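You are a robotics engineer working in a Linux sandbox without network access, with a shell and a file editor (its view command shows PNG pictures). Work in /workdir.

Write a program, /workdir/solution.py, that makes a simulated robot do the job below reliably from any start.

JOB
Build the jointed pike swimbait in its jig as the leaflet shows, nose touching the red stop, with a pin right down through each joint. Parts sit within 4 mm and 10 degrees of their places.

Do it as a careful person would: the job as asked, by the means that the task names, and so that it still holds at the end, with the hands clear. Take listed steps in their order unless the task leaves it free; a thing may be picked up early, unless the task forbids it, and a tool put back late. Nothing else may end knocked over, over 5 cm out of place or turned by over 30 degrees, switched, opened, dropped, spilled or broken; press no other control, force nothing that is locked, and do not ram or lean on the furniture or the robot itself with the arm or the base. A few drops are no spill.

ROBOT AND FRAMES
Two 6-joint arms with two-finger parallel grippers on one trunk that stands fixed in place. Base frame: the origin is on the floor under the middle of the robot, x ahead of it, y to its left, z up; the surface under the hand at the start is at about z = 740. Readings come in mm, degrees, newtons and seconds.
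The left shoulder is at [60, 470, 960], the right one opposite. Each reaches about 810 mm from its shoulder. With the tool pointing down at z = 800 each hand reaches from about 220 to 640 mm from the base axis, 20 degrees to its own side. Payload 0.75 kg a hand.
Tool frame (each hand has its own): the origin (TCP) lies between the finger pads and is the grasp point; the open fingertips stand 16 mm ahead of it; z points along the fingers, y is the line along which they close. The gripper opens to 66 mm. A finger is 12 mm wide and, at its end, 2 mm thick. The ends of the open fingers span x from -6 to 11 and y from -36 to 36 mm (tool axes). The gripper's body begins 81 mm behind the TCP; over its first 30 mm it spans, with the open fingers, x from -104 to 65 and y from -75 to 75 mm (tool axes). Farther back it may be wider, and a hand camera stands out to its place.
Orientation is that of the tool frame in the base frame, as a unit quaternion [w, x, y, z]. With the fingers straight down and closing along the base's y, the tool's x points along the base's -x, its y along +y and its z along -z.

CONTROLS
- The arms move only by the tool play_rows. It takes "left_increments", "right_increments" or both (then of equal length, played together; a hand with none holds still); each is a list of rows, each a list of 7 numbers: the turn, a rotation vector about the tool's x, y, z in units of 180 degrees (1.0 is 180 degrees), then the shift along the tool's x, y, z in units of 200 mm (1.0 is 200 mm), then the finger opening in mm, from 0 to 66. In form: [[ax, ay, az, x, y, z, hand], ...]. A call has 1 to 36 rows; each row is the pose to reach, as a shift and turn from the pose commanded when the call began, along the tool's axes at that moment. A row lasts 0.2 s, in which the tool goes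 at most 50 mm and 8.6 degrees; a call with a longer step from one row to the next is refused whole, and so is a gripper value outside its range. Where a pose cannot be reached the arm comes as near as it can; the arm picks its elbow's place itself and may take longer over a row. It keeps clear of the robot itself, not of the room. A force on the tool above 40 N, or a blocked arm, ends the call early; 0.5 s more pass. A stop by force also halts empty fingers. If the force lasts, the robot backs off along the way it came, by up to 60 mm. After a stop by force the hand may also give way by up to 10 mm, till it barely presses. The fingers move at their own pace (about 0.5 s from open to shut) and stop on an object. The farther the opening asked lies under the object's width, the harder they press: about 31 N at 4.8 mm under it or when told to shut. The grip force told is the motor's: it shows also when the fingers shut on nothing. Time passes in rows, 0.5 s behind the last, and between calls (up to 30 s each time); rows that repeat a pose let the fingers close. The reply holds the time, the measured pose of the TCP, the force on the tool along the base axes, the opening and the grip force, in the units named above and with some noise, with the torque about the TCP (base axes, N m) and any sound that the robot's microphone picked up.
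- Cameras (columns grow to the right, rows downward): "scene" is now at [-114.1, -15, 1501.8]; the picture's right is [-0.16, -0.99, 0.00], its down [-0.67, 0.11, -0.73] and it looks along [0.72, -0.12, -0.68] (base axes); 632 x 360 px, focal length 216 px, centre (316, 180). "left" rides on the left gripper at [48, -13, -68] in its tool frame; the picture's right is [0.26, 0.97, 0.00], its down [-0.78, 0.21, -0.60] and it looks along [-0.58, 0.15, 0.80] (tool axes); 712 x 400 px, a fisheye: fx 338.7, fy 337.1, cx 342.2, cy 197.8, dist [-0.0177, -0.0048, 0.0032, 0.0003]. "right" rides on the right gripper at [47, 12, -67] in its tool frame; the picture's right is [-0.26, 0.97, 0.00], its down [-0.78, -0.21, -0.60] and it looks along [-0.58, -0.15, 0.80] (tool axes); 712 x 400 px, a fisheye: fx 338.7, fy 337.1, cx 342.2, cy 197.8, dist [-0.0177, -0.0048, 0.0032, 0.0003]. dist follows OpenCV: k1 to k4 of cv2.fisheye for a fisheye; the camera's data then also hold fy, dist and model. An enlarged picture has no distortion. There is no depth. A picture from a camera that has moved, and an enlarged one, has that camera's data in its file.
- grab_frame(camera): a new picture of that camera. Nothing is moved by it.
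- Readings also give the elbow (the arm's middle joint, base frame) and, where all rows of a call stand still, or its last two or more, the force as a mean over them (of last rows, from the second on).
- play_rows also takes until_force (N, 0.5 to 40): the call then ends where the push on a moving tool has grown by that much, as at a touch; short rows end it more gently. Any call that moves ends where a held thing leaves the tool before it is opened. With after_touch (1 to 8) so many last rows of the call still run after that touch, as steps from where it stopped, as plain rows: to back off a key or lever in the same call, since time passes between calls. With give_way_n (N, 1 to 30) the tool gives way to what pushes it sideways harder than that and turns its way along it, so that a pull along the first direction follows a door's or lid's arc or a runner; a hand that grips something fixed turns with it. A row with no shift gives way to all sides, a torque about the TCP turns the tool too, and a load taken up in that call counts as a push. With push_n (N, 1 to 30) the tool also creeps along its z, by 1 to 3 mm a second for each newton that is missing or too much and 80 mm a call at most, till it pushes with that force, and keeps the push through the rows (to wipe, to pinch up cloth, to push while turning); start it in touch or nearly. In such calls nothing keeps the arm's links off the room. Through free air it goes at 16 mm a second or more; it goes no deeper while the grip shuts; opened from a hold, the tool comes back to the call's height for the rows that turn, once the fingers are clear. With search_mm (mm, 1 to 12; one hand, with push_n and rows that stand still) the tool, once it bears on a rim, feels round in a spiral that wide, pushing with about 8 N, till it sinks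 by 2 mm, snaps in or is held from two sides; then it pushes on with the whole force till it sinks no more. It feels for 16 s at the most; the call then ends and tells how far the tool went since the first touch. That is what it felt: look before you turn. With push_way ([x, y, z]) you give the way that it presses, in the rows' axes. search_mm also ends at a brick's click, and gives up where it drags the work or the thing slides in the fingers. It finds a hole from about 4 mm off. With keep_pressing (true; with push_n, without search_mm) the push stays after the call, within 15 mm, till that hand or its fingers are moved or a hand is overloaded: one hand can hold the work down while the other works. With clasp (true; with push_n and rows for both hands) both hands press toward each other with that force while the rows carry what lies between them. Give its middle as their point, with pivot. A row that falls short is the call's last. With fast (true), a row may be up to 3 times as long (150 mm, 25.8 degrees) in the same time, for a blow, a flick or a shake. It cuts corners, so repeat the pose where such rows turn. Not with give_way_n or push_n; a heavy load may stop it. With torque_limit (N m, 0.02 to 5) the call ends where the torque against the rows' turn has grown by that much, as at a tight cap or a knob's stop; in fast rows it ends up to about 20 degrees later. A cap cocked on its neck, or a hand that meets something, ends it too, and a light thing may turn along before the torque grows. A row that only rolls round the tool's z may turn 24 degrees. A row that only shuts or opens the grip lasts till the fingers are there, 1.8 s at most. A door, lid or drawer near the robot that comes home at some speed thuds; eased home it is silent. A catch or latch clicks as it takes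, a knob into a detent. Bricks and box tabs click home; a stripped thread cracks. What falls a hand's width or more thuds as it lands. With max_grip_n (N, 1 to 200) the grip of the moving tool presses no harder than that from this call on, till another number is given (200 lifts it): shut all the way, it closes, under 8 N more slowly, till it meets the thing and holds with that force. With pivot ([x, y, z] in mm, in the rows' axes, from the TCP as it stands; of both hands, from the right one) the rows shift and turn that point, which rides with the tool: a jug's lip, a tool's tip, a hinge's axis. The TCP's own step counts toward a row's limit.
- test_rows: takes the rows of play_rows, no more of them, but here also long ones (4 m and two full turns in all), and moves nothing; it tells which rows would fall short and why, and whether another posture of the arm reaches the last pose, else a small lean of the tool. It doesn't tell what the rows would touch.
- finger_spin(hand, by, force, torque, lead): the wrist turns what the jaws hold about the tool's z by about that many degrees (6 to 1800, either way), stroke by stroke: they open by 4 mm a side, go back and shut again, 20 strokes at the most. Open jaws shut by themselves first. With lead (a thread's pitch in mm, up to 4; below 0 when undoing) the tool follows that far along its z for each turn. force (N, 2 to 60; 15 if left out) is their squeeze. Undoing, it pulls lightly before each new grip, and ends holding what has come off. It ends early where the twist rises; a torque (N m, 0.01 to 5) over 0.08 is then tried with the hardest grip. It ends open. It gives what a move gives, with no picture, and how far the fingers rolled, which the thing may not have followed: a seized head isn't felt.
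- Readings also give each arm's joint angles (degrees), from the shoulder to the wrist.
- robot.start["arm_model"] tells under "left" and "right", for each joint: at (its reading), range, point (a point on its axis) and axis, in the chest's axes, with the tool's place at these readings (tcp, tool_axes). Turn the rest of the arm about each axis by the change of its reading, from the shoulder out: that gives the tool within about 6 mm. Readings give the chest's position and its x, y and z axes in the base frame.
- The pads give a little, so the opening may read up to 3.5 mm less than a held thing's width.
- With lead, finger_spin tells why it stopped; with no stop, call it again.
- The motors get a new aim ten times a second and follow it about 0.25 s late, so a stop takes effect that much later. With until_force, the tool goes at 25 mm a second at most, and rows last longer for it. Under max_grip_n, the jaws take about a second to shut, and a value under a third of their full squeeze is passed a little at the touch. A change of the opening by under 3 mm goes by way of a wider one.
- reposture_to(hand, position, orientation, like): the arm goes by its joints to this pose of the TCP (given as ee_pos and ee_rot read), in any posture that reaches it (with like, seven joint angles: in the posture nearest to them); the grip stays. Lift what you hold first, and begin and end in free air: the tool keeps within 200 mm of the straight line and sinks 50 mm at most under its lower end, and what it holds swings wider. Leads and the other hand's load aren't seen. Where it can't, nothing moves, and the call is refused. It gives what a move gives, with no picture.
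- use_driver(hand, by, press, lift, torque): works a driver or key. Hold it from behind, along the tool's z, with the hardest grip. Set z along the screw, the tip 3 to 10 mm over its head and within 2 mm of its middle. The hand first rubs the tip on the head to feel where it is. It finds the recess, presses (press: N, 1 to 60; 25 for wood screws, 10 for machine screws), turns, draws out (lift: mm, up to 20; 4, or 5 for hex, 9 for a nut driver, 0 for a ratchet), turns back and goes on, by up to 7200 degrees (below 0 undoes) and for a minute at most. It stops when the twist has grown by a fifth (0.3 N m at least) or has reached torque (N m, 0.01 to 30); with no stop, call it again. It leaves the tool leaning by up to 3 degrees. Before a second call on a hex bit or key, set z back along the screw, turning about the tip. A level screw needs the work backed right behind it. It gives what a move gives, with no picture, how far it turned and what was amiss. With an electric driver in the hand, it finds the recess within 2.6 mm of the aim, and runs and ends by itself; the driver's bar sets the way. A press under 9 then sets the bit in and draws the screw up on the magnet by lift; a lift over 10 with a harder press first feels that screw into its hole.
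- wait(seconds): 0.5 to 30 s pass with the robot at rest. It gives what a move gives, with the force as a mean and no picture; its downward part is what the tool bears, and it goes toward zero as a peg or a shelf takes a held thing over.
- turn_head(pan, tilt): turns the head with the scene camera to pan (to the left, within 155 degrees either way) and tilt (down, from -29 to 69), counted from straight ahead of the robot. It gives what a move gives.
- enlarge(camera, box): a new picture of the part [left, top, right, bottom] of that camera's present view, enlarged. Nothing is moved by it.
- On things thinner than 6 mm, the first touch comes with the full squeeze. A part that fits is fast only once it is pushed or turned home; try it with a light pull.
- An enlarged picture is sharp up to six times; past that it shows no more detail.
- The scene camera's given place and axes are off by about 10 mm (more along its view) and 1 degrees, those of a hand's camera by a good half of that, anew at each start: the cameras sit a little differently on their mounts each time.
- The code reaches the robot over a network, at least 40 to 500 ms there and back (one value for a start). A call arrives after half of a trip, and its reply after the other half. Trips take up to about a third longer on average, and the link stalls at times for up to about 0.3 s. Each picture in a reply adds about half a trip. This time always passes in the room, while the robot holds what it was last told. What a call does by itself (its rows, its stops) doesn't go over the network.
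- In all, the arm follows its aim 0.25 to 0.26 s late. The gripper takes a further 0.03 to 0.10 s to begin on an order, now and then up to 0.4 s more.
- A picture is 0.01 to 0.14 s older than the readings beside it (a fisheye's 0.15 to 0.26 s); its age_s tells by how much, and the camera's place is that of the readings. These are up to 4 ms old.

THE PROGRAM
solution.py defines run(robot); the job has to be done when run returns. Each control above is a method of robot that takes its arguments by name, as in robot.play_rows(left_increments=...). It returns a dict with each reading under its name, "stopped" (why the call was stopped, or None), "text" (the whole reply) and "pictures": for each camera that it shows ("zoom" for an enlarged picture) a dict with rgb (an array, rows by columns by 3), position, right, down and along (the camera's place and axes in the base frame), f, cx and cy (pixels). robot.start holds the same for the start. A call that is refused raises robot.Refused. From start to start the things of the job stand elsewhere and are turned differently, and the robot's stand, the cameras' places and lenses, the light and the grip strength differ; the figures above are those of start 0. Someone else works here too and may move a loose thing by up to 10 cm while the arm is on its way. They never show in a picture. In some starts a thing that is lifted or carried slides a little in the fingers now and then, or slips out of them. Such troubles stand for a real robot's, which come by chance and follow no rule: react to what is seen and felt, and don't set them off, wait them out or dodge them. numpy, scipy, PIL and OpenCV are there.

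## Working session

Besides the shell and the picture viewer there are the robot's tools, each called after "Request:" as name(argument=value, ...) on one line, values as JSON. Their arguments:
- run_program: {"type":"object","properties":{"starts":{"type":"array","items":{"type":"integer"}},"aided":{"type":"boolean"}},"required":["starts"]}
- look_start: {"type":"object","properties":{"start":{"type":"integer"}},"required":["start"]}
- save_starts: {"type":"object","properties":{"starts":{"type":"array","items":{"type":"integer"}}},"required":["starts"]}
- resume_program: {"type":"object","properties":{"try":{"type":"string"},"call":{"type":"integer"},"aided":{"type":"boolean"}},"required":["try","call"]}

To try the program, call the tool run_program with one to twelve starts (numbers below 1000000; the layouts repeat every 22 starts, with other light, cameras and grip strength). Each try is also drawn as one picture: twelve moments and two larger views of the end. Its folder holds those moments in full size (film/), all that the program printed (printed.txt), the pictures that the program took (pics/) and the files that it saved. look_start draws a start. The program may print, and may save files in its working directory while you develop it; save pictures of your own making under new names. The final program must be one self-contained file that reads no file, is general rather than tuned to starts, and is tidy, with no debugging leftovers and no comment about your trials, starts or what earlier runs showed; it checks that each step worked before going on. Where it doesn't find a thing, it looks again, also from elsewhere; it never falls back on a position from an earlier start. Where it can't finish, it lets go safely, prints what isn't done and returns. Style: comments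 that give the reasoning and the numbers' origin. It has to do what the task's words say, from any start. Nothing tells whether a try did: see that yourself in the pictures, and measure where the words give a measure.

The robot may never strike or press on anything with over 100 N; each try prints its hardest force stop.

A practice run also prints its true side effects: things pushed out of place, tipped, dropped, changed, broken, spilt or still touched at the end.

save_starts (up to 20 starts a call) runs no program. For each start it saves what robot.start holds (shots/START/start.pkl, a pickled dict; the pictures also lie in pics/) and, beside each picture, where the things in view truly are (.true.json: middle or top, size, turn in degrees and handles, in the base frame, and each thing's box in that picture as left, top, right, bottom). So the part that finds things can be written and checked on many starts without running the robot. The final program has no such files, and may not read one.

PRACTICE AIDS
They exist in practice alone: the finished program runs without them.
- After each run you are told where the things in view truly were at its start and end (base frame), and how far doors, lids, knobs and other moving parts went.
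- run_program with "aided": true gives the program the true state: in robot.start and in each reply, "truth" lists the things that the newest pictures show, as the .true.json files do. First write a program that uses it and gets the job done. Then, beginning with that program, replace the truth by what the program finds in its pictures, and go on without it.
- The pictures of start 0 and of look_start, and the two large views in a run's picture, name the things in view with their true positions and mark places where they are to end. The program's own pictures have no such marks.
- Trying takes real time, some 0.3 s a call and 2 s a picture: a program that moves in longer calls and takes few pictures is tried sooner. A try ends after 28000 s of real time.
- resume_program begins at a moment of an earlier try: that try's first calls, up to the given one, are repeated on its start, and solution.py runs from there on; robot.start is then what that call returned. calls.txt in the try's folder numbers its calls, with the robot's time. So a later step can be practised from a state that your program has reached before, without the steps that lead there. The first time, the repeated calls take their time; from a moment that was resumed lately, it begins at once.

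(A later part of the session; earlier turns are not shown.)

```bash
cd /workdir && wc -l src/*.py dev/dbg.py && cat src/a_geometry.py src/b_shape.py src/c_parts.py
```

```text
   104 src/a_geometry.py
   180 src/b_shape.py
   131 src/c_parts.py
   256 src/d_vision.py
   371 src/e_arm.py
   120 src/f_find.py
   245 src/g_plan.py
   479 src/h_hands.py
   382 src/i_job.py
   122 dev/dbg.py
  2390 total
import collections
import contextlib
import itertools

import cv2
import numpy as np
from scipy.linalg import block_diag
from scipy.spatial import ConvexHull
from scipy.spatial.distance import cdist
from scipy.spatial.transform import Rotation

# ---------------------------------------------------------------------------------------------
# Poses are 4 x 4 matrices, or stacks of them. Lengths are mm; angles are degrees, except in
# rotation vectors. A twist is a shift and a rotation vector, both along the room's axes.
# ---------------------------------------------------------------------------------------------

X, Y, Z = np.eye(3)


def norm(vectors):
    return np.linalg.norm(vectors, axis=-1)


def unit(vectors):
    vectors = np.asarray(vectors, float)
    return vectors / (norm(vectors)[..., None] + 1e-12)


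def pose(place=(0, 0, 0), axes=np.eye(3)):
    result = np.zeros(np.broadcast_shapes(np.shape(place)[:-1], np.shape(axes)[:-2]) + (4, 4))
    result[..., :3, :3], result[..., :3, 3], result[..., 3, 3] = axes, place, 1
    return result


def place_of(frame):
    return frame[..., :3, 3]


def axes_of(frame):
    return frame[..., :3, :3]


def turn(axis, degrees):
    """The rotation about a unit axis, as a 3 x 3 matrix."""
    x, y, z = axis
    cross = np.array([[0, -z, y], [z, 0, -x], [-y, x, 0]])
    angle = np.radians(degrees)[..., None, None]
    return np.eye(3) + np.sin(angle) * cross + (1 - np.cos(angle)) * (cross @ cross)


def spin(vectors):
    return Rotation.from_rotvec(np.reshape(vectors, (-1, 3))).as_matrix().reshape(np.shape(vectors) + (3,))


def rotation_vector(frame):
    return Rotation.from_matrix(axes_of(frame)).as_rotvec()


def angle_between(a, b):
    cosine = (np.sum(axes_of(a) * axes_of(b), (-1, -2)) - 1) / 2
    return np.degrees(np.arccos(np.clip(cosine, -1, 1)))


def angle_of(u, v):
    return np.degrees(np.arccos(np.clip(np.sum(unit(u) * unit(v), -1), -1, 1)))


def inverse(frame):
    return np.linalg.inv(frame)


def carry(frame, points):
    """The points, given in a frame, in the room. A stack of frames takes a list of points."""
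    points = np.asarray(points, float)
    place = place_of(frame) if points.ndim == 1 else place_of(frame)[..., None, :]
    return points @ np.swapaxes(axes_of(frame), -1, -2) + place


def shifted(frame, offset):
    return pose(place_of(frame) + offset, axes_of(frame))


def turned_about(frame, rotation, centre):
    arm = (place_of(frame) - centre)[..., None]
    return pose(centre + (rotation @ arm)[..., 0], rotation @ axes_of(frame))


def twisted(frame, twist, centre):
    return shifted(turned_about(frame, spin(twist[..., 3:]), centre), twist[..., :3])


def twist_between(old, new, point=(0, 0, 0)):
    """The twist that takes one pose to another, about a point given in their own frame."""
    return np.r_[carry(new, point) - carry(old, point), rotation_vector(new @ inverse(old))]


def between(a, b, shares):
    """Poses on the straight way from a to b."""
    return twisted(a, np.asarray(shares)[..., None] * twist_between(a, b), place_of(a))


def grid(*values):
    """All combinations of the values, one flat array for each."""
    return [column.ravel() for column in np.meshgrid(*values, indexing='ij')]

# ---------------------------------------------------------------------------------------------
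# Shapes: convex solids less convex cuts. A shape tells which of its edges a camera sees.
# ---------------------------------------------------------------------------------------------


def planes_of(points):
    """The faces of the points' hull as rows [normal, offset]; inside, every row gives < 0."""
    planes = ConvexHull(np.reshape(points, (-1, 3))).equations
    return planes[np.unique(planes.round(4) + 0.0, axis=0, return_index=True)[1]]


def span(planes, starts, ends):
    """The shares of the way from start to end at which each line enters and leaves a solid."""
    first = starts @ planes[:, :3].T + planes[:, 3]
    fall = first - (ends @ planes[:, :3].T + planes[:, 3])
    share = first / np.where(np.abs(fall) < 1e-9, 1e-9, fall)
    inward = fall > -1e-9
    return np.where(inward, share, 0).max(1), np.where(inward, 1, share).min(1)


def circle(u, v, radius, corners=24):
    angles = np.linspace(0, 2 * np.pi, corners, endpoint=False)
    return np.c_[u + radius * np.cos(angles), v + radius * np.sin(angles)]


def rectangle(u0, u1, v0, v1):
    return np.array([[u0, v0], [u1, v0], [u1, v1], [u0, v1]], float)


def ring(outline, axis, level):
    """A flat outline, given in the two other coordinates, set at a level of an axis (0 to 2)."""
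    return np.insert(np.asarray(outline, float), axis, level, axis=1)


class Shape:
    SKIN = 0.25  # mm by which solids shrink in the test of sight, so that an edge can't hide itself
    WAYS = unit([way for way in itertools.product((-1, 0, 1), repeat=3) if any(way)])

    def __init__(self, spacing=1.0):
        self.spacing = spacing
        self.solids, self.cuts, self.skins, self.corners = [], [], [], []
        self.edges = np.zeros((0, 6))

    def dots(self, line, closed):
        """Evenly spaced points on a polyline, each with the line's direction there."""
        line = np.vstack([line, line[:1]]) if closed else np.asarray(line, float)
        run = np.r_[0, np.cumsum(norm(np.diff(line, axis=0)))]
        count = max(1, int(round(run[-1] / self.spacing)))
        at = (np.arange(count) + 0.5) * run[-1] / count
        piece = np.searchsorted(run, at) - 1
        along = unit(line[piece + 1] - line[piece])
        return np.c_[line[piece] + along * (at - run[piece])[:, None], along]

    def add_edge(self, line, closed=False):
        self.edges = np.vstack([self.edges, self.dots(line, closed)])

    def add_solid(self, points):
        self.solids.append(planes_of(points))
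        self.corners.append(np.reshape(points, (-1, 3)))

    def block(self, near, far):
        """A convex solid with sharp edges between two rings."""
        self.add_solid([near, far])
        self.add_edge(near, True)
        self.add_edge(far, True)
        for a, b in zip(near, far):
            self.add_edge([a, b])

    def prism(self, outline, axis, low, high):
        self.block(ring(outline, axis, low), ring(outline, axis, high))

    def box(self, x0, x1, y0, y1, z0, z1):
        self.prism(rectangle(x0, x1, y0, y1), 2, z0, z1)

    def loft(self, rings, rims=(0, -1)):
        """A convex solid with a smooth skin over some rings; those in rims are sharp edges."""
        rings = np.asarray(rings, float)
        self.add_solid(rings)
        for index in rims:
            self.add_edge(rings[index], True)
        for a, b in zip(rings[:-1], rings[1:]):
            count = max(1, int(round(norm(b - a).mean() / self.spacing)))
            points = a + (b - a) * ((np.arange(count) + 0.5) / count)[:, None, None]
            normals = unit(np.cross(np.roll(points, -1, 1) - np.roll(points, 1, 1), b - a))
            self.skins.append(np.concatenate([points, normals], 2))

    def cut(self, outline, axis, low, high):
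        """Takes a prism out of the solids given so far."""
        near, far = ring(outline, axis, low), ring(outline, axis, high)
        self.cuts.append(planes_of([near, far]))
        self.add_edge(near, True)
        self.add_edge(far, True)
        self.add_rims(self.dots(near, True), far[0] - near[0])
        if len(outline) < 12:  # else it stands for a round hole
            for a, b, following in zip(near, far, np.roll(near, -1, 0)):
                self.add_edge([a, b])
                self.add_rims(self.dots([a, b], False), following - a)

    def add_rims(self, dots, sweep):
        """Adds the edges where a wall, swept from a line of dots, comes out through a solid's skin."""
        starts = [dots[:, :3] + step * dots[:, 3:] for step in (-0.05, 0.05)]
        for solid in self.solids:
            (enter0, leave0), (enter1, leave1) = (span(solid, s, s + sweep) for s in starts)
            for share0, share1 in ((enter0, enter1), (leave0, leave1)):
                a, b = starts[0] + share0[:, None] * sweep, starts[1] + share1[:, None] * sweep
                hit = (enter0 < leave0) & (enter1 < leave1) & (share0 > 0) & (share0 < 1) & (norm(b - a) < 0.15)
                self.edges = np.vstack([self.edges, np.c_[(a + b) / 2, unit(b - a)][hit]])

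    @staticmethod
    def depth_in(pieces, points):
        """How deep each point lies in any of the convex pieces; outside it is negative."""
        depth = np.full(points.shape[:-1], -np.inf)
        for planes in pieces:
            depth = np.maximum(depth, -(points @ planes[:, :3].T + planes[:, 3]).max(-1))
        return depth

    def holds(self, points):
        return (self.depth_in(self.solids, points) > -1e-3) & (self.depth_in(self.cuts, points) < 0)

    def done(self):
        """Drops the seams: round a true edge, the part fills neither all, half nor none of a circle."""
        along = self.edges[:, 3:]
        first = unit(np.cross(along, [0.31, 0.57, 0.76]))
        round_it = circle(0, 0, 0.35, 20)
        probes = (self.edges[:, None, :3] + round_it[:, :1] * first[:, None]
                  + round_it[:, 1:] * np.cross(along, first)[:, None])
        filled = self.holds(probes).sum(1)
        self.edges = self.edges[(filled > 1) & (filled < 19) & (abs(filled - 10) > 1)]
        self.reaches = np.array([(corners @ self.WAYS.T).max(0) for corners in self.corners])
        self.corners = np.vstack(self.corners)
        self.surface = np.vstack([self.edges[::3, :3], *(skin[::3, ::3, :3].reshape(-1, 3) for skin in self.skins)])
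        self.low, self.high = self.corners.min(0), self.corners.max(0)
        self.centre = (self.low + self.high) / 2
        self.radius = norm(self.corners - self.centre).max()
        self.few = self.surface[np.unique(np.floor(self.surface / self.radius * 7), axis=0, return_index=True)[1]]
        return self

    def distance(self, points):
        """A lower bound on each point's distance: each solid counts as cut flat in 26 directions."""
        along = np.float32(points @ self.WAYS.T)
        return np.min([(along - np.float32(reach)).max(-1) for reach in self.reaches], 0)

    def hides(self, points, eye):
        """Whether the shape lies between each point and the eye."""
        hidden = np.zeros(len(points), bool)
        sight = eye - points
        nearest = np.clip(np.sum((self.centre - points) * sight, 1) / np.sum(sight ** 2, 1), 0, 1)
        close = norm(points + nearest[:, None] * sight - self.centre) < self.radius
        points, margin = points[close], np.array([0, 0, 0, self.SKIN])
        gaps = [span(cut - margin, points, eye[None]) for cut in self.cuts]
        for solid in self.solids:
            enter, leave = span(solid + margin, points, eye[None])
            for share in [enter] + [end for _, end in gaps]:
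                blocked = (share >= enter) & (share < leave)
                for begin, end in gaps:
                    blocked &= (share < begin) | (share >= end)
                hidden[close] |= blocked
        return hidden

    def outline(self, eye):
        """Points on edges and on the skins' horizons, each with the way across it as seen from the eye."""
        points, sight = [self.edges[:, :3]], unit(self.edges[:, :3] - eye)
        across = [np.cross(sight, self.edges[:, 3:])]
        for skin in self.skins:
            facing = np.sum((skin[..., :3] - eye) * skin[..., 3:], -1)
            following = np.roll(facing, -1, 1)
            flips = facing * following < 0
            share = (facing[flips] / (facing[flips] - following[flips]))[:, None]
            horizon = skin[flips] * (1 - share) + np.roll(skin, -1, 1)[flips] * share
            horizon = horizon[self.depth_in(self.cuts, horizon[:, :3]) < 0]
            points.append(horizon[:, :3])
            across.append(horizon[:, 3:])
        points, across = np.vstack(points), np.vstack(across)
        # An edge that points at the eye has no direction in the picture.
        clear = norm(across) > 0.25
        points, across = points[clear], unit(across[clear])
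        seen = ~self.hides(points, eye)
        return points[seen], across[seen]



# ---------------------------------------------------------------------------------------------
# The kit, measured in close pictures. Each part's x runs from nose to tail and its z upward.
# ---------------------------------------------------------------------------------------------

EYE_X = 5.3  # the hole in a tongue, from the tongue's tip
HOLE_X = {'head': 67.0, 'chest': 55.5, 'belly': 50.5}  # the pin's hole over a fork
SEAT_Z = 40.5  # the floor of the recess round that hole, on which the pin's head comes to rest
PIN_HEAD, PIN_LENGTH = 6.0, 42.0
DORSAL_SLOT_X, BEAD_SLOT_X = 28.3, 47.1


def oval(half_width, top, bottom, floor=0.0):
    """A segment's cross-section: a superellipse of power 2.7 with a flat underside."""
    u, v = circle(0, 0, 1, 48).T
    u, v = np.sign(u) * abs(u) ** (2 / 2.7), np.sign(v) * abs(v) ** (2 / 2.7)
    return np.c_[half_width * u, np.maximum((top + bottom + (top - bottom) * v) / 2, floor)]


def segment_shape(name, sections):
    shape, end = Shape(), sections[-1][0]
    shape.loft([ring(oval(*section), 0, x) for x, *section in sections])
    if name != 'head':
        shape.box(0, 15, -5.2, 5.2, 13, 26.9)
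        shape.cut(circle(EYE_X, 0, 2.65), 2, 12, 28)
    if name == 'tail':
        shape.cut(rectangle(DORSAL_SLOT_X - 7.7, DORSAL_SLOT_X + 7.7, -2.36, 2.36), 2, 26, 50)
        shape.cut(rectangle(BEAD_SLOT_X - 3.8, BEAD_SLOT_X + 3.8, -3.85, 3.85), 2, 11.3, 50)
        shape.cut(rectangle(BEAD_SLOT_X, end + 1, -1.78, 1.78), 2, 11.3, 50)
    else:
        shape.cut(rectangle(HOLE_X[name] - 5.8, end + 1, 12, 28), 1, -20, 20)
        shape.cut(circle(HOLE_X[name], 0, 4.15), 2, SEAT_Z, 50)
        shape.cut(circle(HOLE_X[name], 0, 2.05), 2, 3, SEAT_Z)
    return shape.done()


def rod(stations):
    return [ring(circle(0, 0, radius), 2, z) for z, radius in stations]


def pin_shape():
    """Its origin is on top of the head."""
    shape = Shape(0.7)
    shape.loft(rod([(-PIN_HEAD, 3.4), (0.5 - PIN_HEAD, 3.6), (-0.5, 3.6), (0, 3.4)]))
    shape.loft(rod([(6 - PIN_LENGTH, 1.75), (-PIN_HEAD, 1.75)]), rims=())
    shape.loft(rod([(-PIN_LENGTH, 0.4), (3.2 - PIN_LENGTH, 1.9), (6 - PIN_LENGTH, 1.75)]), rims=(0,))  # the barbed point
    return shape.done()


def tail_fin_shape():
    """Its origin is in the middle of the bead."""
    shape = Shape()
    shape.loft(rod([(-10.3, 1.75), (-9.85, 2.8), (-8.8, 3.25), (8.8, 3.25), (9.85, 2.8), (10.3, 1.75)]), rims=(1, 4))
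    shape.box(2, 10, -1.2, 1.2, -9, 9)
    shape.prism([[10, -8.4], [25.3, -10.5], [41.3, 0], [25.3, 10.5], [10, 8.4]], 1, -1.84, 1.84)
    lobe = np.array([[25.3, 0], [41.3, 0], [56.3, 17.6], [56.3, 19.8], [53.9, 22.1], [25.3, 10.5]])
    for side in (-1, 1):
        shape.prism(lobe * [1, side], 1, -1.84, 1.84)
    return shape.done()


def dorsal_fin_shape():
    """Its origin is where the tab meets the blade."""
    shape = Shape()
    shape.box(-7.3, 7.3, -1.6, 1.6, -15, 0)
    shape.prism([[-10.6, 0], [3.1, 16.6], [9.8, 20.4], [12.1, 19.4], [14.3, 11.4], [12.8, 0]], 1, -1.75, 1.75)
    return shape.done()


SHAPES = {
    'head': segment_shape('head', [(0, 4.15, 17.0, 9.95), (7.9, 8.05, 21.7, 4.6), (19.9, 10.35, 26.45, 0.4),
                                   (33.8, 12.4, 32.4, -2.5), (53.6, 13.65, 39.95, -2.2), (73.5, 14.05, 43.2, -2.1)]),
    'chest': segment_shape('chest', [(14.9, 14.0, 43.05, -2.2), (38, 13.9, 44.8, -2.6), (62, 14.0, 45.15, -2.2)]),
    'belly': segment_shape('belly', [(14.9, 14.0, 44.85, -2.4), (35, 13.5, 44.3, -2.4), (57, 12.6, 42.7, -2.4)]),
    'tail': segment_shape('tail', [(15, 12.5, 42.6, -2.3), (36, 10.8, 37.6, -2.3), (56, 8.0, 32.5, 4.5, 7.3)]),
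    'pin': pin_shape(),
    'tail fin': tail_fin_shape(),
    'dorsal fin': dorsal_fin_shape(),
}
SEGMENTS = ('head', 'chest', 'belly', 'tail')

# The bench is the board with all that is fixed to it. Its origin is on the floor of the jig's
# channel at the face of the red stop, its x runs along the channel and its y away from the robot.
TABLE_Z, BOARD_Z, CHANNEL_Z = 740.0, 751.4, 768.7
BOARD = (-213.0, 467.0, -75.4, 165.2)
HOLDERS = {'pin 1': (317.3, 75.2, 23.5), 'pin 2': (352.3, 75.2, 23.5), 'pin 3': (387.3, 75.2, 23.5),
           'tail fin': (77, 114.5, 4.5), 'dorsal fin': (197.5, 115, 7)}


def bench_shape():
    shape, foot = Shape(2.5), BOARD_Z - CHANNEL_Z
    shape.box(-13.8, 272, -35, 35, foot, 0)
    shape.box(-11.4, 0, -23.9, 23.9, 0, 21.6)
    for side in (-1, 1):
        rail = np.array([[14.9, 0], [24.3, 0], [24.3, 9], [16.8, 9], [14.9, 5.5]])
        shape.prism(rail * [side, 1], 0, 0, 237)
    shape.box(299.2, 405.4, 63.1, 87.4, foot, -1.1)  # the pins' rack
    shape.box(64.2, 85.1, 103.5, 127.5, foot, 4.6)  # the tail fin's holder
    shape.box(180.9, 213.1, 103.5, 127.5, foot, 0.7)  # the dorsal fin's holder
    shape.spacing = 8
    shape.box(*BOARD, foot - 1.5, foot)  # of the board, only the blue mat's edge shows well
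    return shape.done()


def plain_box(*bounds):
    shape = Shape(1000)
    shape.box(*bounds)
    return shape.done()


def finger_shape(side):
    """A finger in the tool's frame with the gripper shut; only the edges of its last 40 mm are used."""
    def section(z, x0, x1, inner, outer):
        return ring(rectangle(x0, x1, side * inner, side * outer), 2, z)

    shape, tip, root = Shape(), section(16, -2.4, 7.7, 0, 1), section(-25, -17.2, 15.5, 4.1, 20)
    shape.add_solid([tip, root])
    shape.add_solid([root, section(-32, -19.7, 22.5, 4.1, 23), section(-41, -22, 26.5, 4.1, 25),
                     section(-53, -23, 21.5, 5.1, 26)])
    shape.add_edge(tip)
    for a, b in zip(tip, root):
        shape.add_edge([a, b])
    shape.done()
    for x in (-7.2, 5.9):  # the rim of the opening in its inner face
        shape.add_edge([[1.2, side * 1.85, -2.4], [x, side * 4.1, -25]])
    return shape


BENCH = bench_shape()
FINGERS = {side: finger_shape(side) for side in (-1, 1)}
```

```bash
cd /workdir && cat src/d_vision.py
```

```text
# ---------------------------------------------------------------------------------------------
# Vision: things and cameras are moved till the shapes' outlines lie on the pictures' edges.
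# ---------------------------------------------------------------------------------------------


def slack(place, angle, axes=np.eye(3), lever=np.zeros(3)):
    """The covariance of a pose that may be off by so many mm and degrees (one number or three each).
    lever leads from the point about which it turns to its pivot."""
    both = block_diag(axes, axes)
    both[:3, 3:] = np.cross(axes.T, lever).T
    return both @ np.diag(np.r_[np.ones(3) * place, np.radians(np.ones(3) * angle)] ** 2) @ both.T


class Thing:
    def __init__(self, shape, frame, doubt=slack(0.1, 0.1)):
        self.shape, self.pose, self.doubt = shape, frame, doubt
        self.pivot = shape.centre

    @property
    def centre(self):
        return carry(self.pose, self.pivot)

    def hides(self, points, eye):
        back = inverse(self.pose)
        return self.shape.hides(carry(back, points), carry(back, eye))

    def distance(self, points):
        return self.shape.distance(carry(inverse(self.pose), points))


class View:
    """A picture with its lens. The pose's axes are the picture's right, down and along."""

    def __init__(self, picture):
        self.rgb = np.asarray(picture['rgb'], np.uint8)
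        self.size = np.array(self.rgb.shape[1::-1])
        self.focal = np.array([picture['f'], picture.get('fy') or picture['f']], float)
        self.middle = np.array([picture['cx'], picture['cy']], float) - 0.5
        self.bend = picture['dist'] if picture.get('model') == 'fisheye' else None
        axes = np.array([picture['right'], picture['down'], picture['along']], float).T
        self.pose = pose(picture['position'], Rotation.from_matrix(axes).as_matrix())
        self.pivot, self.doubt = np.zeros(3), slack(10, 1)
        self.riders = []  # (shape, pose in the camera's frame) of what is fixed to the camera
        # In logarithms a shadow changes the brightness alone, and a colour cast shifts all alike.
        red, green, blue = np.log(self.rgb.astype(np.float32) + 10).transpose(2, 0, 1)
        self.pyramid = [np.dstack([0.25 * (red + green + blue), green - red, (red + green) / 2 - blue])]
        self.fields = {}

    @property
    def centre(self):
        return place_of(self.pose)

    def pixels(self, points):
        local = (points - self.centre) @ axes_of(self.pose)
        if self.bend is None:
            return self.focal * local[..., :2] / np.maximum(local[..., 2:], 1e-3) + self.middle
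        off_axis = norm(local[..., :2])[..., None] + 1e-9
        angle = np.arctan2(off_axis, local[..., 2:])
        angle = angle * (1 + sum(k * angle ** (2 * i + 2) for i, k in enumerate(self.bend)))
        return self.focal * angle * local[..., :2] / off_axis + self.middle

    def rays(self, pixels):
        flat = (np.asarray(pixels, float) - self.middle) / self.focal
        if self.bend is None:
            local = unit(np.concatenate([flat, np.ones_like(flat[..., :1])], -1))
        else:
            angle = bent = norm(flat)[..., None]
            for _ in range(5):
                angle = bent / (1 + sum(k * angle ** (2 * i + 2) for i, k in enumerate(self.bend)))
            local = np.concatenate([unit(flat) * np.sin(angle), np.cos(angle)], -1)
        return local @ axes_of(self.pose).T

    def on_level(self, pixels, height):
        rays = self.rays(pixels)
        return self.centre + rays * (height - self.centre[2]) / np.minimum(rays[..., 2:], -1e-3)

    def shows(self, points, border=3):
        pixels = self.pixels(points)
        return np.all((pixels > border) & (pixels < self.size - 1 - border), -1)

    def pixel_mm(self, point):
        return norm(point - self.centre) / self.focal[0]

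    def box_round(self, point, width):
        """The part of this picture that shows a field so many mm wide round a point."""
        half = min(width / 2 / self.pixel_mm(point), self.size[1] / 2 - 1)
        middle = np.clip(self.pixels(point), half, self.size - half)
        return [int(n) for n in (*(middle - half), *(middle + half))]

    def level(self, index):
        while len(self.pyramid) <= index:
            self.pyramid.append(cv2.pyrDown(self.pyramid[-1]))
        return self.pyramid[index]

    def field(self, index):
        """The edges as two channels, cos and sin of twice their angle, so that either sign counts."""
        if index not in self.fields:
            dx, dy = (cv2.Sobel(self.level(index), cv2.CV_32F, *order, scale=0.25) for order in ((1, 0), (0, 1)))
            xx, yy, xy = (dx * dx).sum(2), (dy * dy).sum(2), (dx * dy).sum(2)
            sharp = np.dstack([xx - yy, 2 * xy]) / (xx + yy + 0.15 ** 2)[..., None]
            self.fields[index] = cv2.GaussianBlur(sharp, (0, 0), 0.8)
        return self.fields[index]

    def unhidden(self, points, others):
        seen = self.shows(points)
        for other in [*others, *(Thing(shape, self.pose @ at) for shape, at in self.riders)]:
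            if seen.any():
                seen[seen] = ~other.hides(points[seen], self.centre)
        return seen

    def outline(self, thing, others=()):
        """The thing's outline as far as this picture shows it: points and the ways across them."""
        points, across = thing.shape.outline(carry(inverse(thing.pose), self.centre))
        points, across = carry(thing.pose, points), across @ axes_of(thing.pose).T
        seen = self.unhidden(points, [other for other in dict.fromkeys(others) if other is not thing])
        return points[seen], across[seen]

    def cover(self, thing):
        """The pixels that the thing's solids cover."""
        mask = np.zeros(self.size[::-1], np.uint8)
        pixels = np.clip(self.pixels(carry(thing.pose, thing.shape.corners)), -1e4, 1e4)
        return cv2.fillConvexPoly(mask, cv2.convexHull(np.int32(pixels.round())), 1) > 0

    def edges_near(self, points, across, index, count=8):
        """Looks across an outline in a picture halved index times. Gives the mm in a pixel at each
        point, and for each pixel up to count away where an edge peaks and how sure it is (0 to 1)."""
        middle = self.pixels(points)
        way = self.pixels(points + 0.1 * across) - middle
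        pixel_mm = 0.1 * 2 ** index / norm(way)
        steps = np.arange(-count - 2, count + 3)
        line = middle[:, None] / 2 ** index + steps[:, None] * unit(way)[:, None]
        beside = unit(way)[:, None, ::-1] * [1, -1]
        colours = sum(cv2.remap(self.level(index), np.float32(line + k * beside), None, cv2.INTER_LINEAR,
                                borderMode=cv2.BORDER_REPLICATE) for k in (-1, 0, 1)) / 3
        change = norm(colours[:, 2:] - colours[:, :-2])
        before, here, after = change[:, :-2], change[:, 1:-1], change[:, 2:]
        peak = (here >= before) & (here > after)
        offsets = steps[2:-2] + peak * 0.5 * (after - before) / (2 * here - before - after + 1e-9)
        # A step of 0.1 in the logarithm is a faint edge; grain stays well below that.
        return pixel_mm, offsets, peak * here ** 2 / (here ** 2 + 0.1 ** 2)

    def support(self, thing, others, shifts):
        """For each of many shifts of a thing, how much of its outline lies along edges; and its length."""
        points, across = self.outline(thing, others)
        if len(points) < 5:
            return np.zeros(len(shifts)), 0
        index = max(0, int(round(np.log2(0.5 / self.pixel_mm(points.mean(0))))))
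        u, v = unit(self.pixels(points + 0.1 * across) - self.pixels(points)).T
        edges = cv2.remap(self.field(index), np.float32(self.pixels(points + shifts[:, None]) / 2 ** index), None, cv2.INTER_LINEAR)
        return edges[..., 0] @ (u * u - v * v) + edges[..., 1] @ (2 * u * v), len(points)

    def match(self, thing, others=(), within=0.35):
        """The share of the thing's visible outline that has an edge within so many mm, and its length."""
        points, across = self.outline(thing, others)
        if len(points) < 5:
            return 0.0, 0.0
        index = max(0, int(np.log2(within / self.pixel_mm(points.mean(0)) / 1.5)))
        pixel_mm, offsets, sure = self.edges_near(points, across, index, 5)
        width = np.maximum(within / pixel_mm, 0.8)[:, None]
        return (sure * np.exp(-0.5 * (offsets / width) ** 2)).max(1).mean(), len(points) * thing.shape.spacing


def match(views, things, others=()):
    """The share of the things' outlines that lies on edges, over all views."""
    shares, lengths = np.transpose([view.match(thing, others) for view in views for thing in things])
    return shares @ lengths / (lengths.sum() + 5)


def beliefs(*items):
    return {item: (item.pose, item.doubt) for item in items}


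def fit(views, things, free, reach, obstacles=()):
    """Moves some things and views so that the things' outlines lie on the edges of all views. free
    holds for each of them the pose and covariance believed so far; reach is the first error in mm."""
    slots = {item: slice(6 * i, 6 * i + 6) for i, item in enumerate(free)}
    stiffness = block_diag(*(np.linalg.inv(doubt) for _, doubt in free.values()))
    finest = min(view.pixel_mm(things[0].centre) for view in views)
    rounds = max(0, int(np.ceil(np.log2(reach / 4 / finest))))
    for halvings in [rounds, *range(rounds, -1, -1), 0]:
        parts = []
        for view, thing in itertools.product(views, things):
            points, across = view.outline(thing, [*things, *obstacles])
            if len(points) < 5:
                continue
            index = max(0, int(round(np.log2(finest * 2 ** halvings / view.pixel_mm(points.mean(0))))))
            pixel_mm, offsets, sure = view.edges_near(points, across, index)
            rows = np.zeros((len(points), len(stiffness)))
            for item, sign in ((thing, 1), (view, -1)):
                if item in slots:
                    rows[:, slots[item]] = sign * np.c_[across, np.cross(points - item.centre, across)]
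            # An edge is good to about a pixel and the shapes to 0.2 mm, and such errors run alike
            # along some 6 mm of outline.
            weights = min(1, thing.shape.spacing / 6) / (1 + (0.2 / pixel_mm) ** 2)
            parts.append((rows / pixel_mm[:, None], offsets, sure, weights))
        if not parts:
            return
        rows, offsets, sure, weights = map(np.concatenate, zip(*parts))
        moved = np.concatenate([twist_between(guess, item.pose, item.pivot) for item, (guess, _) in free.items()])
        step = np.zeros(len(moved))
        # Each point is drawn to the edges near it; the range narrows as the outline settles.
        for width in np.geomspace(3.5, 1.2, 10):
            pull = sure * np.exp(-0.5 * ((offsets - (rows @ step)[:, None]) / width) ** 2)
            total = pull.sum(1)
            aim = (pull * offsets).sum(1) / (total + 1e-9)
            weighted = rows.T * (weights * total / (total + 0.3))
            doubt = np.linalg.inv(weighted @ rows + stiffness)
            step = doubt @ (weighted @ aim - stiffness @ moved)
        for item, slot in slots.items():
            item.pose, item.doubt = twisted(item.pose, step[slot], item.centre), doubt[slot, slot]


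def search_plane(views, thing, others, pivot, axes):
    """The thing's likeliest poses, best first, if it may have swung by up to 60 degrees about the
    y axis through a pivot and shifted by up to 8 mm along x and z."""
    x, z = grid(*[np.linspace(-8, 8, 21)] * 2)
    shifts, found = np.c_[x, 0 * x, z] @ axes.T, []
    for swing in range(-60, 61, 3):
        trial = Thing(thing.shape, turned_about(thing.pose, turn(axes[:, 1], swing), pivot))
        supports, counts = zip(*(view.support(trial, [other for other in others if other is not thing], shifts) for view in views))
        scores = sum(supports) / (sum(counts) + 20) * (1 - (norm(shifts) / 30) ** 2 - (swing / 180) ** 2)
        found.append((scores.max(), shifted(trial.pose, shifts[scores.argmax()])))
    return [frame for _, frame in sorted(found, key=lambda best: -best[0])]


def slide(view, things, reach, obstacles=(), rolls=(0,), scales=(1,)):
    """Slides, rolls and scales the things' outline over the picture, up to reach mm. Gives the
    motion in the room, as a pose, that takes them to the best place, and its score."""
    points, across = map(np.vstack, zip(*(view.outline(t, [*things, *obstacles]) for t in things)))
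    if len(points) < 5:
        return np.eye(4), 0.0
    centre = points.mean(0)
    grain = max(0.4, min(norm(points - centre).mean() / 30, reach / 8))
    index = max(0, int(round(np.log2(grain / view.pixel_mm(centre)))))
    margin = int(reach / view.pixel_mm(centre) / 2 ** index) + 1
    field, sight = view.field(index), unit(centre - view.centre)
    # Of two places that match alike, as along a rail, the nearer one wins.
    favour = 1 - 0.15 * np.add.outer(*[np.linspace(-1, 1, 2 * margin + 1) ** 2] * 2)
    best = (-np.inf, None, None)
    for roll, scale in itertools.product(rolls, scales):
        motion = shifted(turned_about(np.eye(4), turn(sight, roll), centre), (centre - view.centre) * (1 / scale - 1))
        pixels = view.pixels(carry(motion, points))
        u, v = unit(view.pixels(carry(motion, points + 0.1 * across)) - pixels).T
        cells = np.round(pixels / 2 ** index).astype(int)
        low, high = cells.min(0), cells.max(0) + 1
        stamp = np.zeros((*(high - low)[::-1], 2), np.float32)
        np.add.at(stamp, tuple((cells - low).T[::-1]), np.c_[u * u - v * v, 2 * u * v])
        window = cv2.warpAffine(field, np.c_[np.eye(2), margin - low], tuple(int(n) for n in high - low + 2 * margin))
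        _, score, _, at = cv2.minMaxLoc(cv2.matchTemplate(window, stamp, cv2.TM_CCORR) * favour)
        if score > best[0]:
            best = (score, motion, (np.array(at) - margin) * 2 ** index)
    score, motion, offset = best
    swing = spin(np.cross(sight, view.rays(view.pixels(centre) + offset)))
    return turned_about(motion, swing, view.centre), score / len(points)
```

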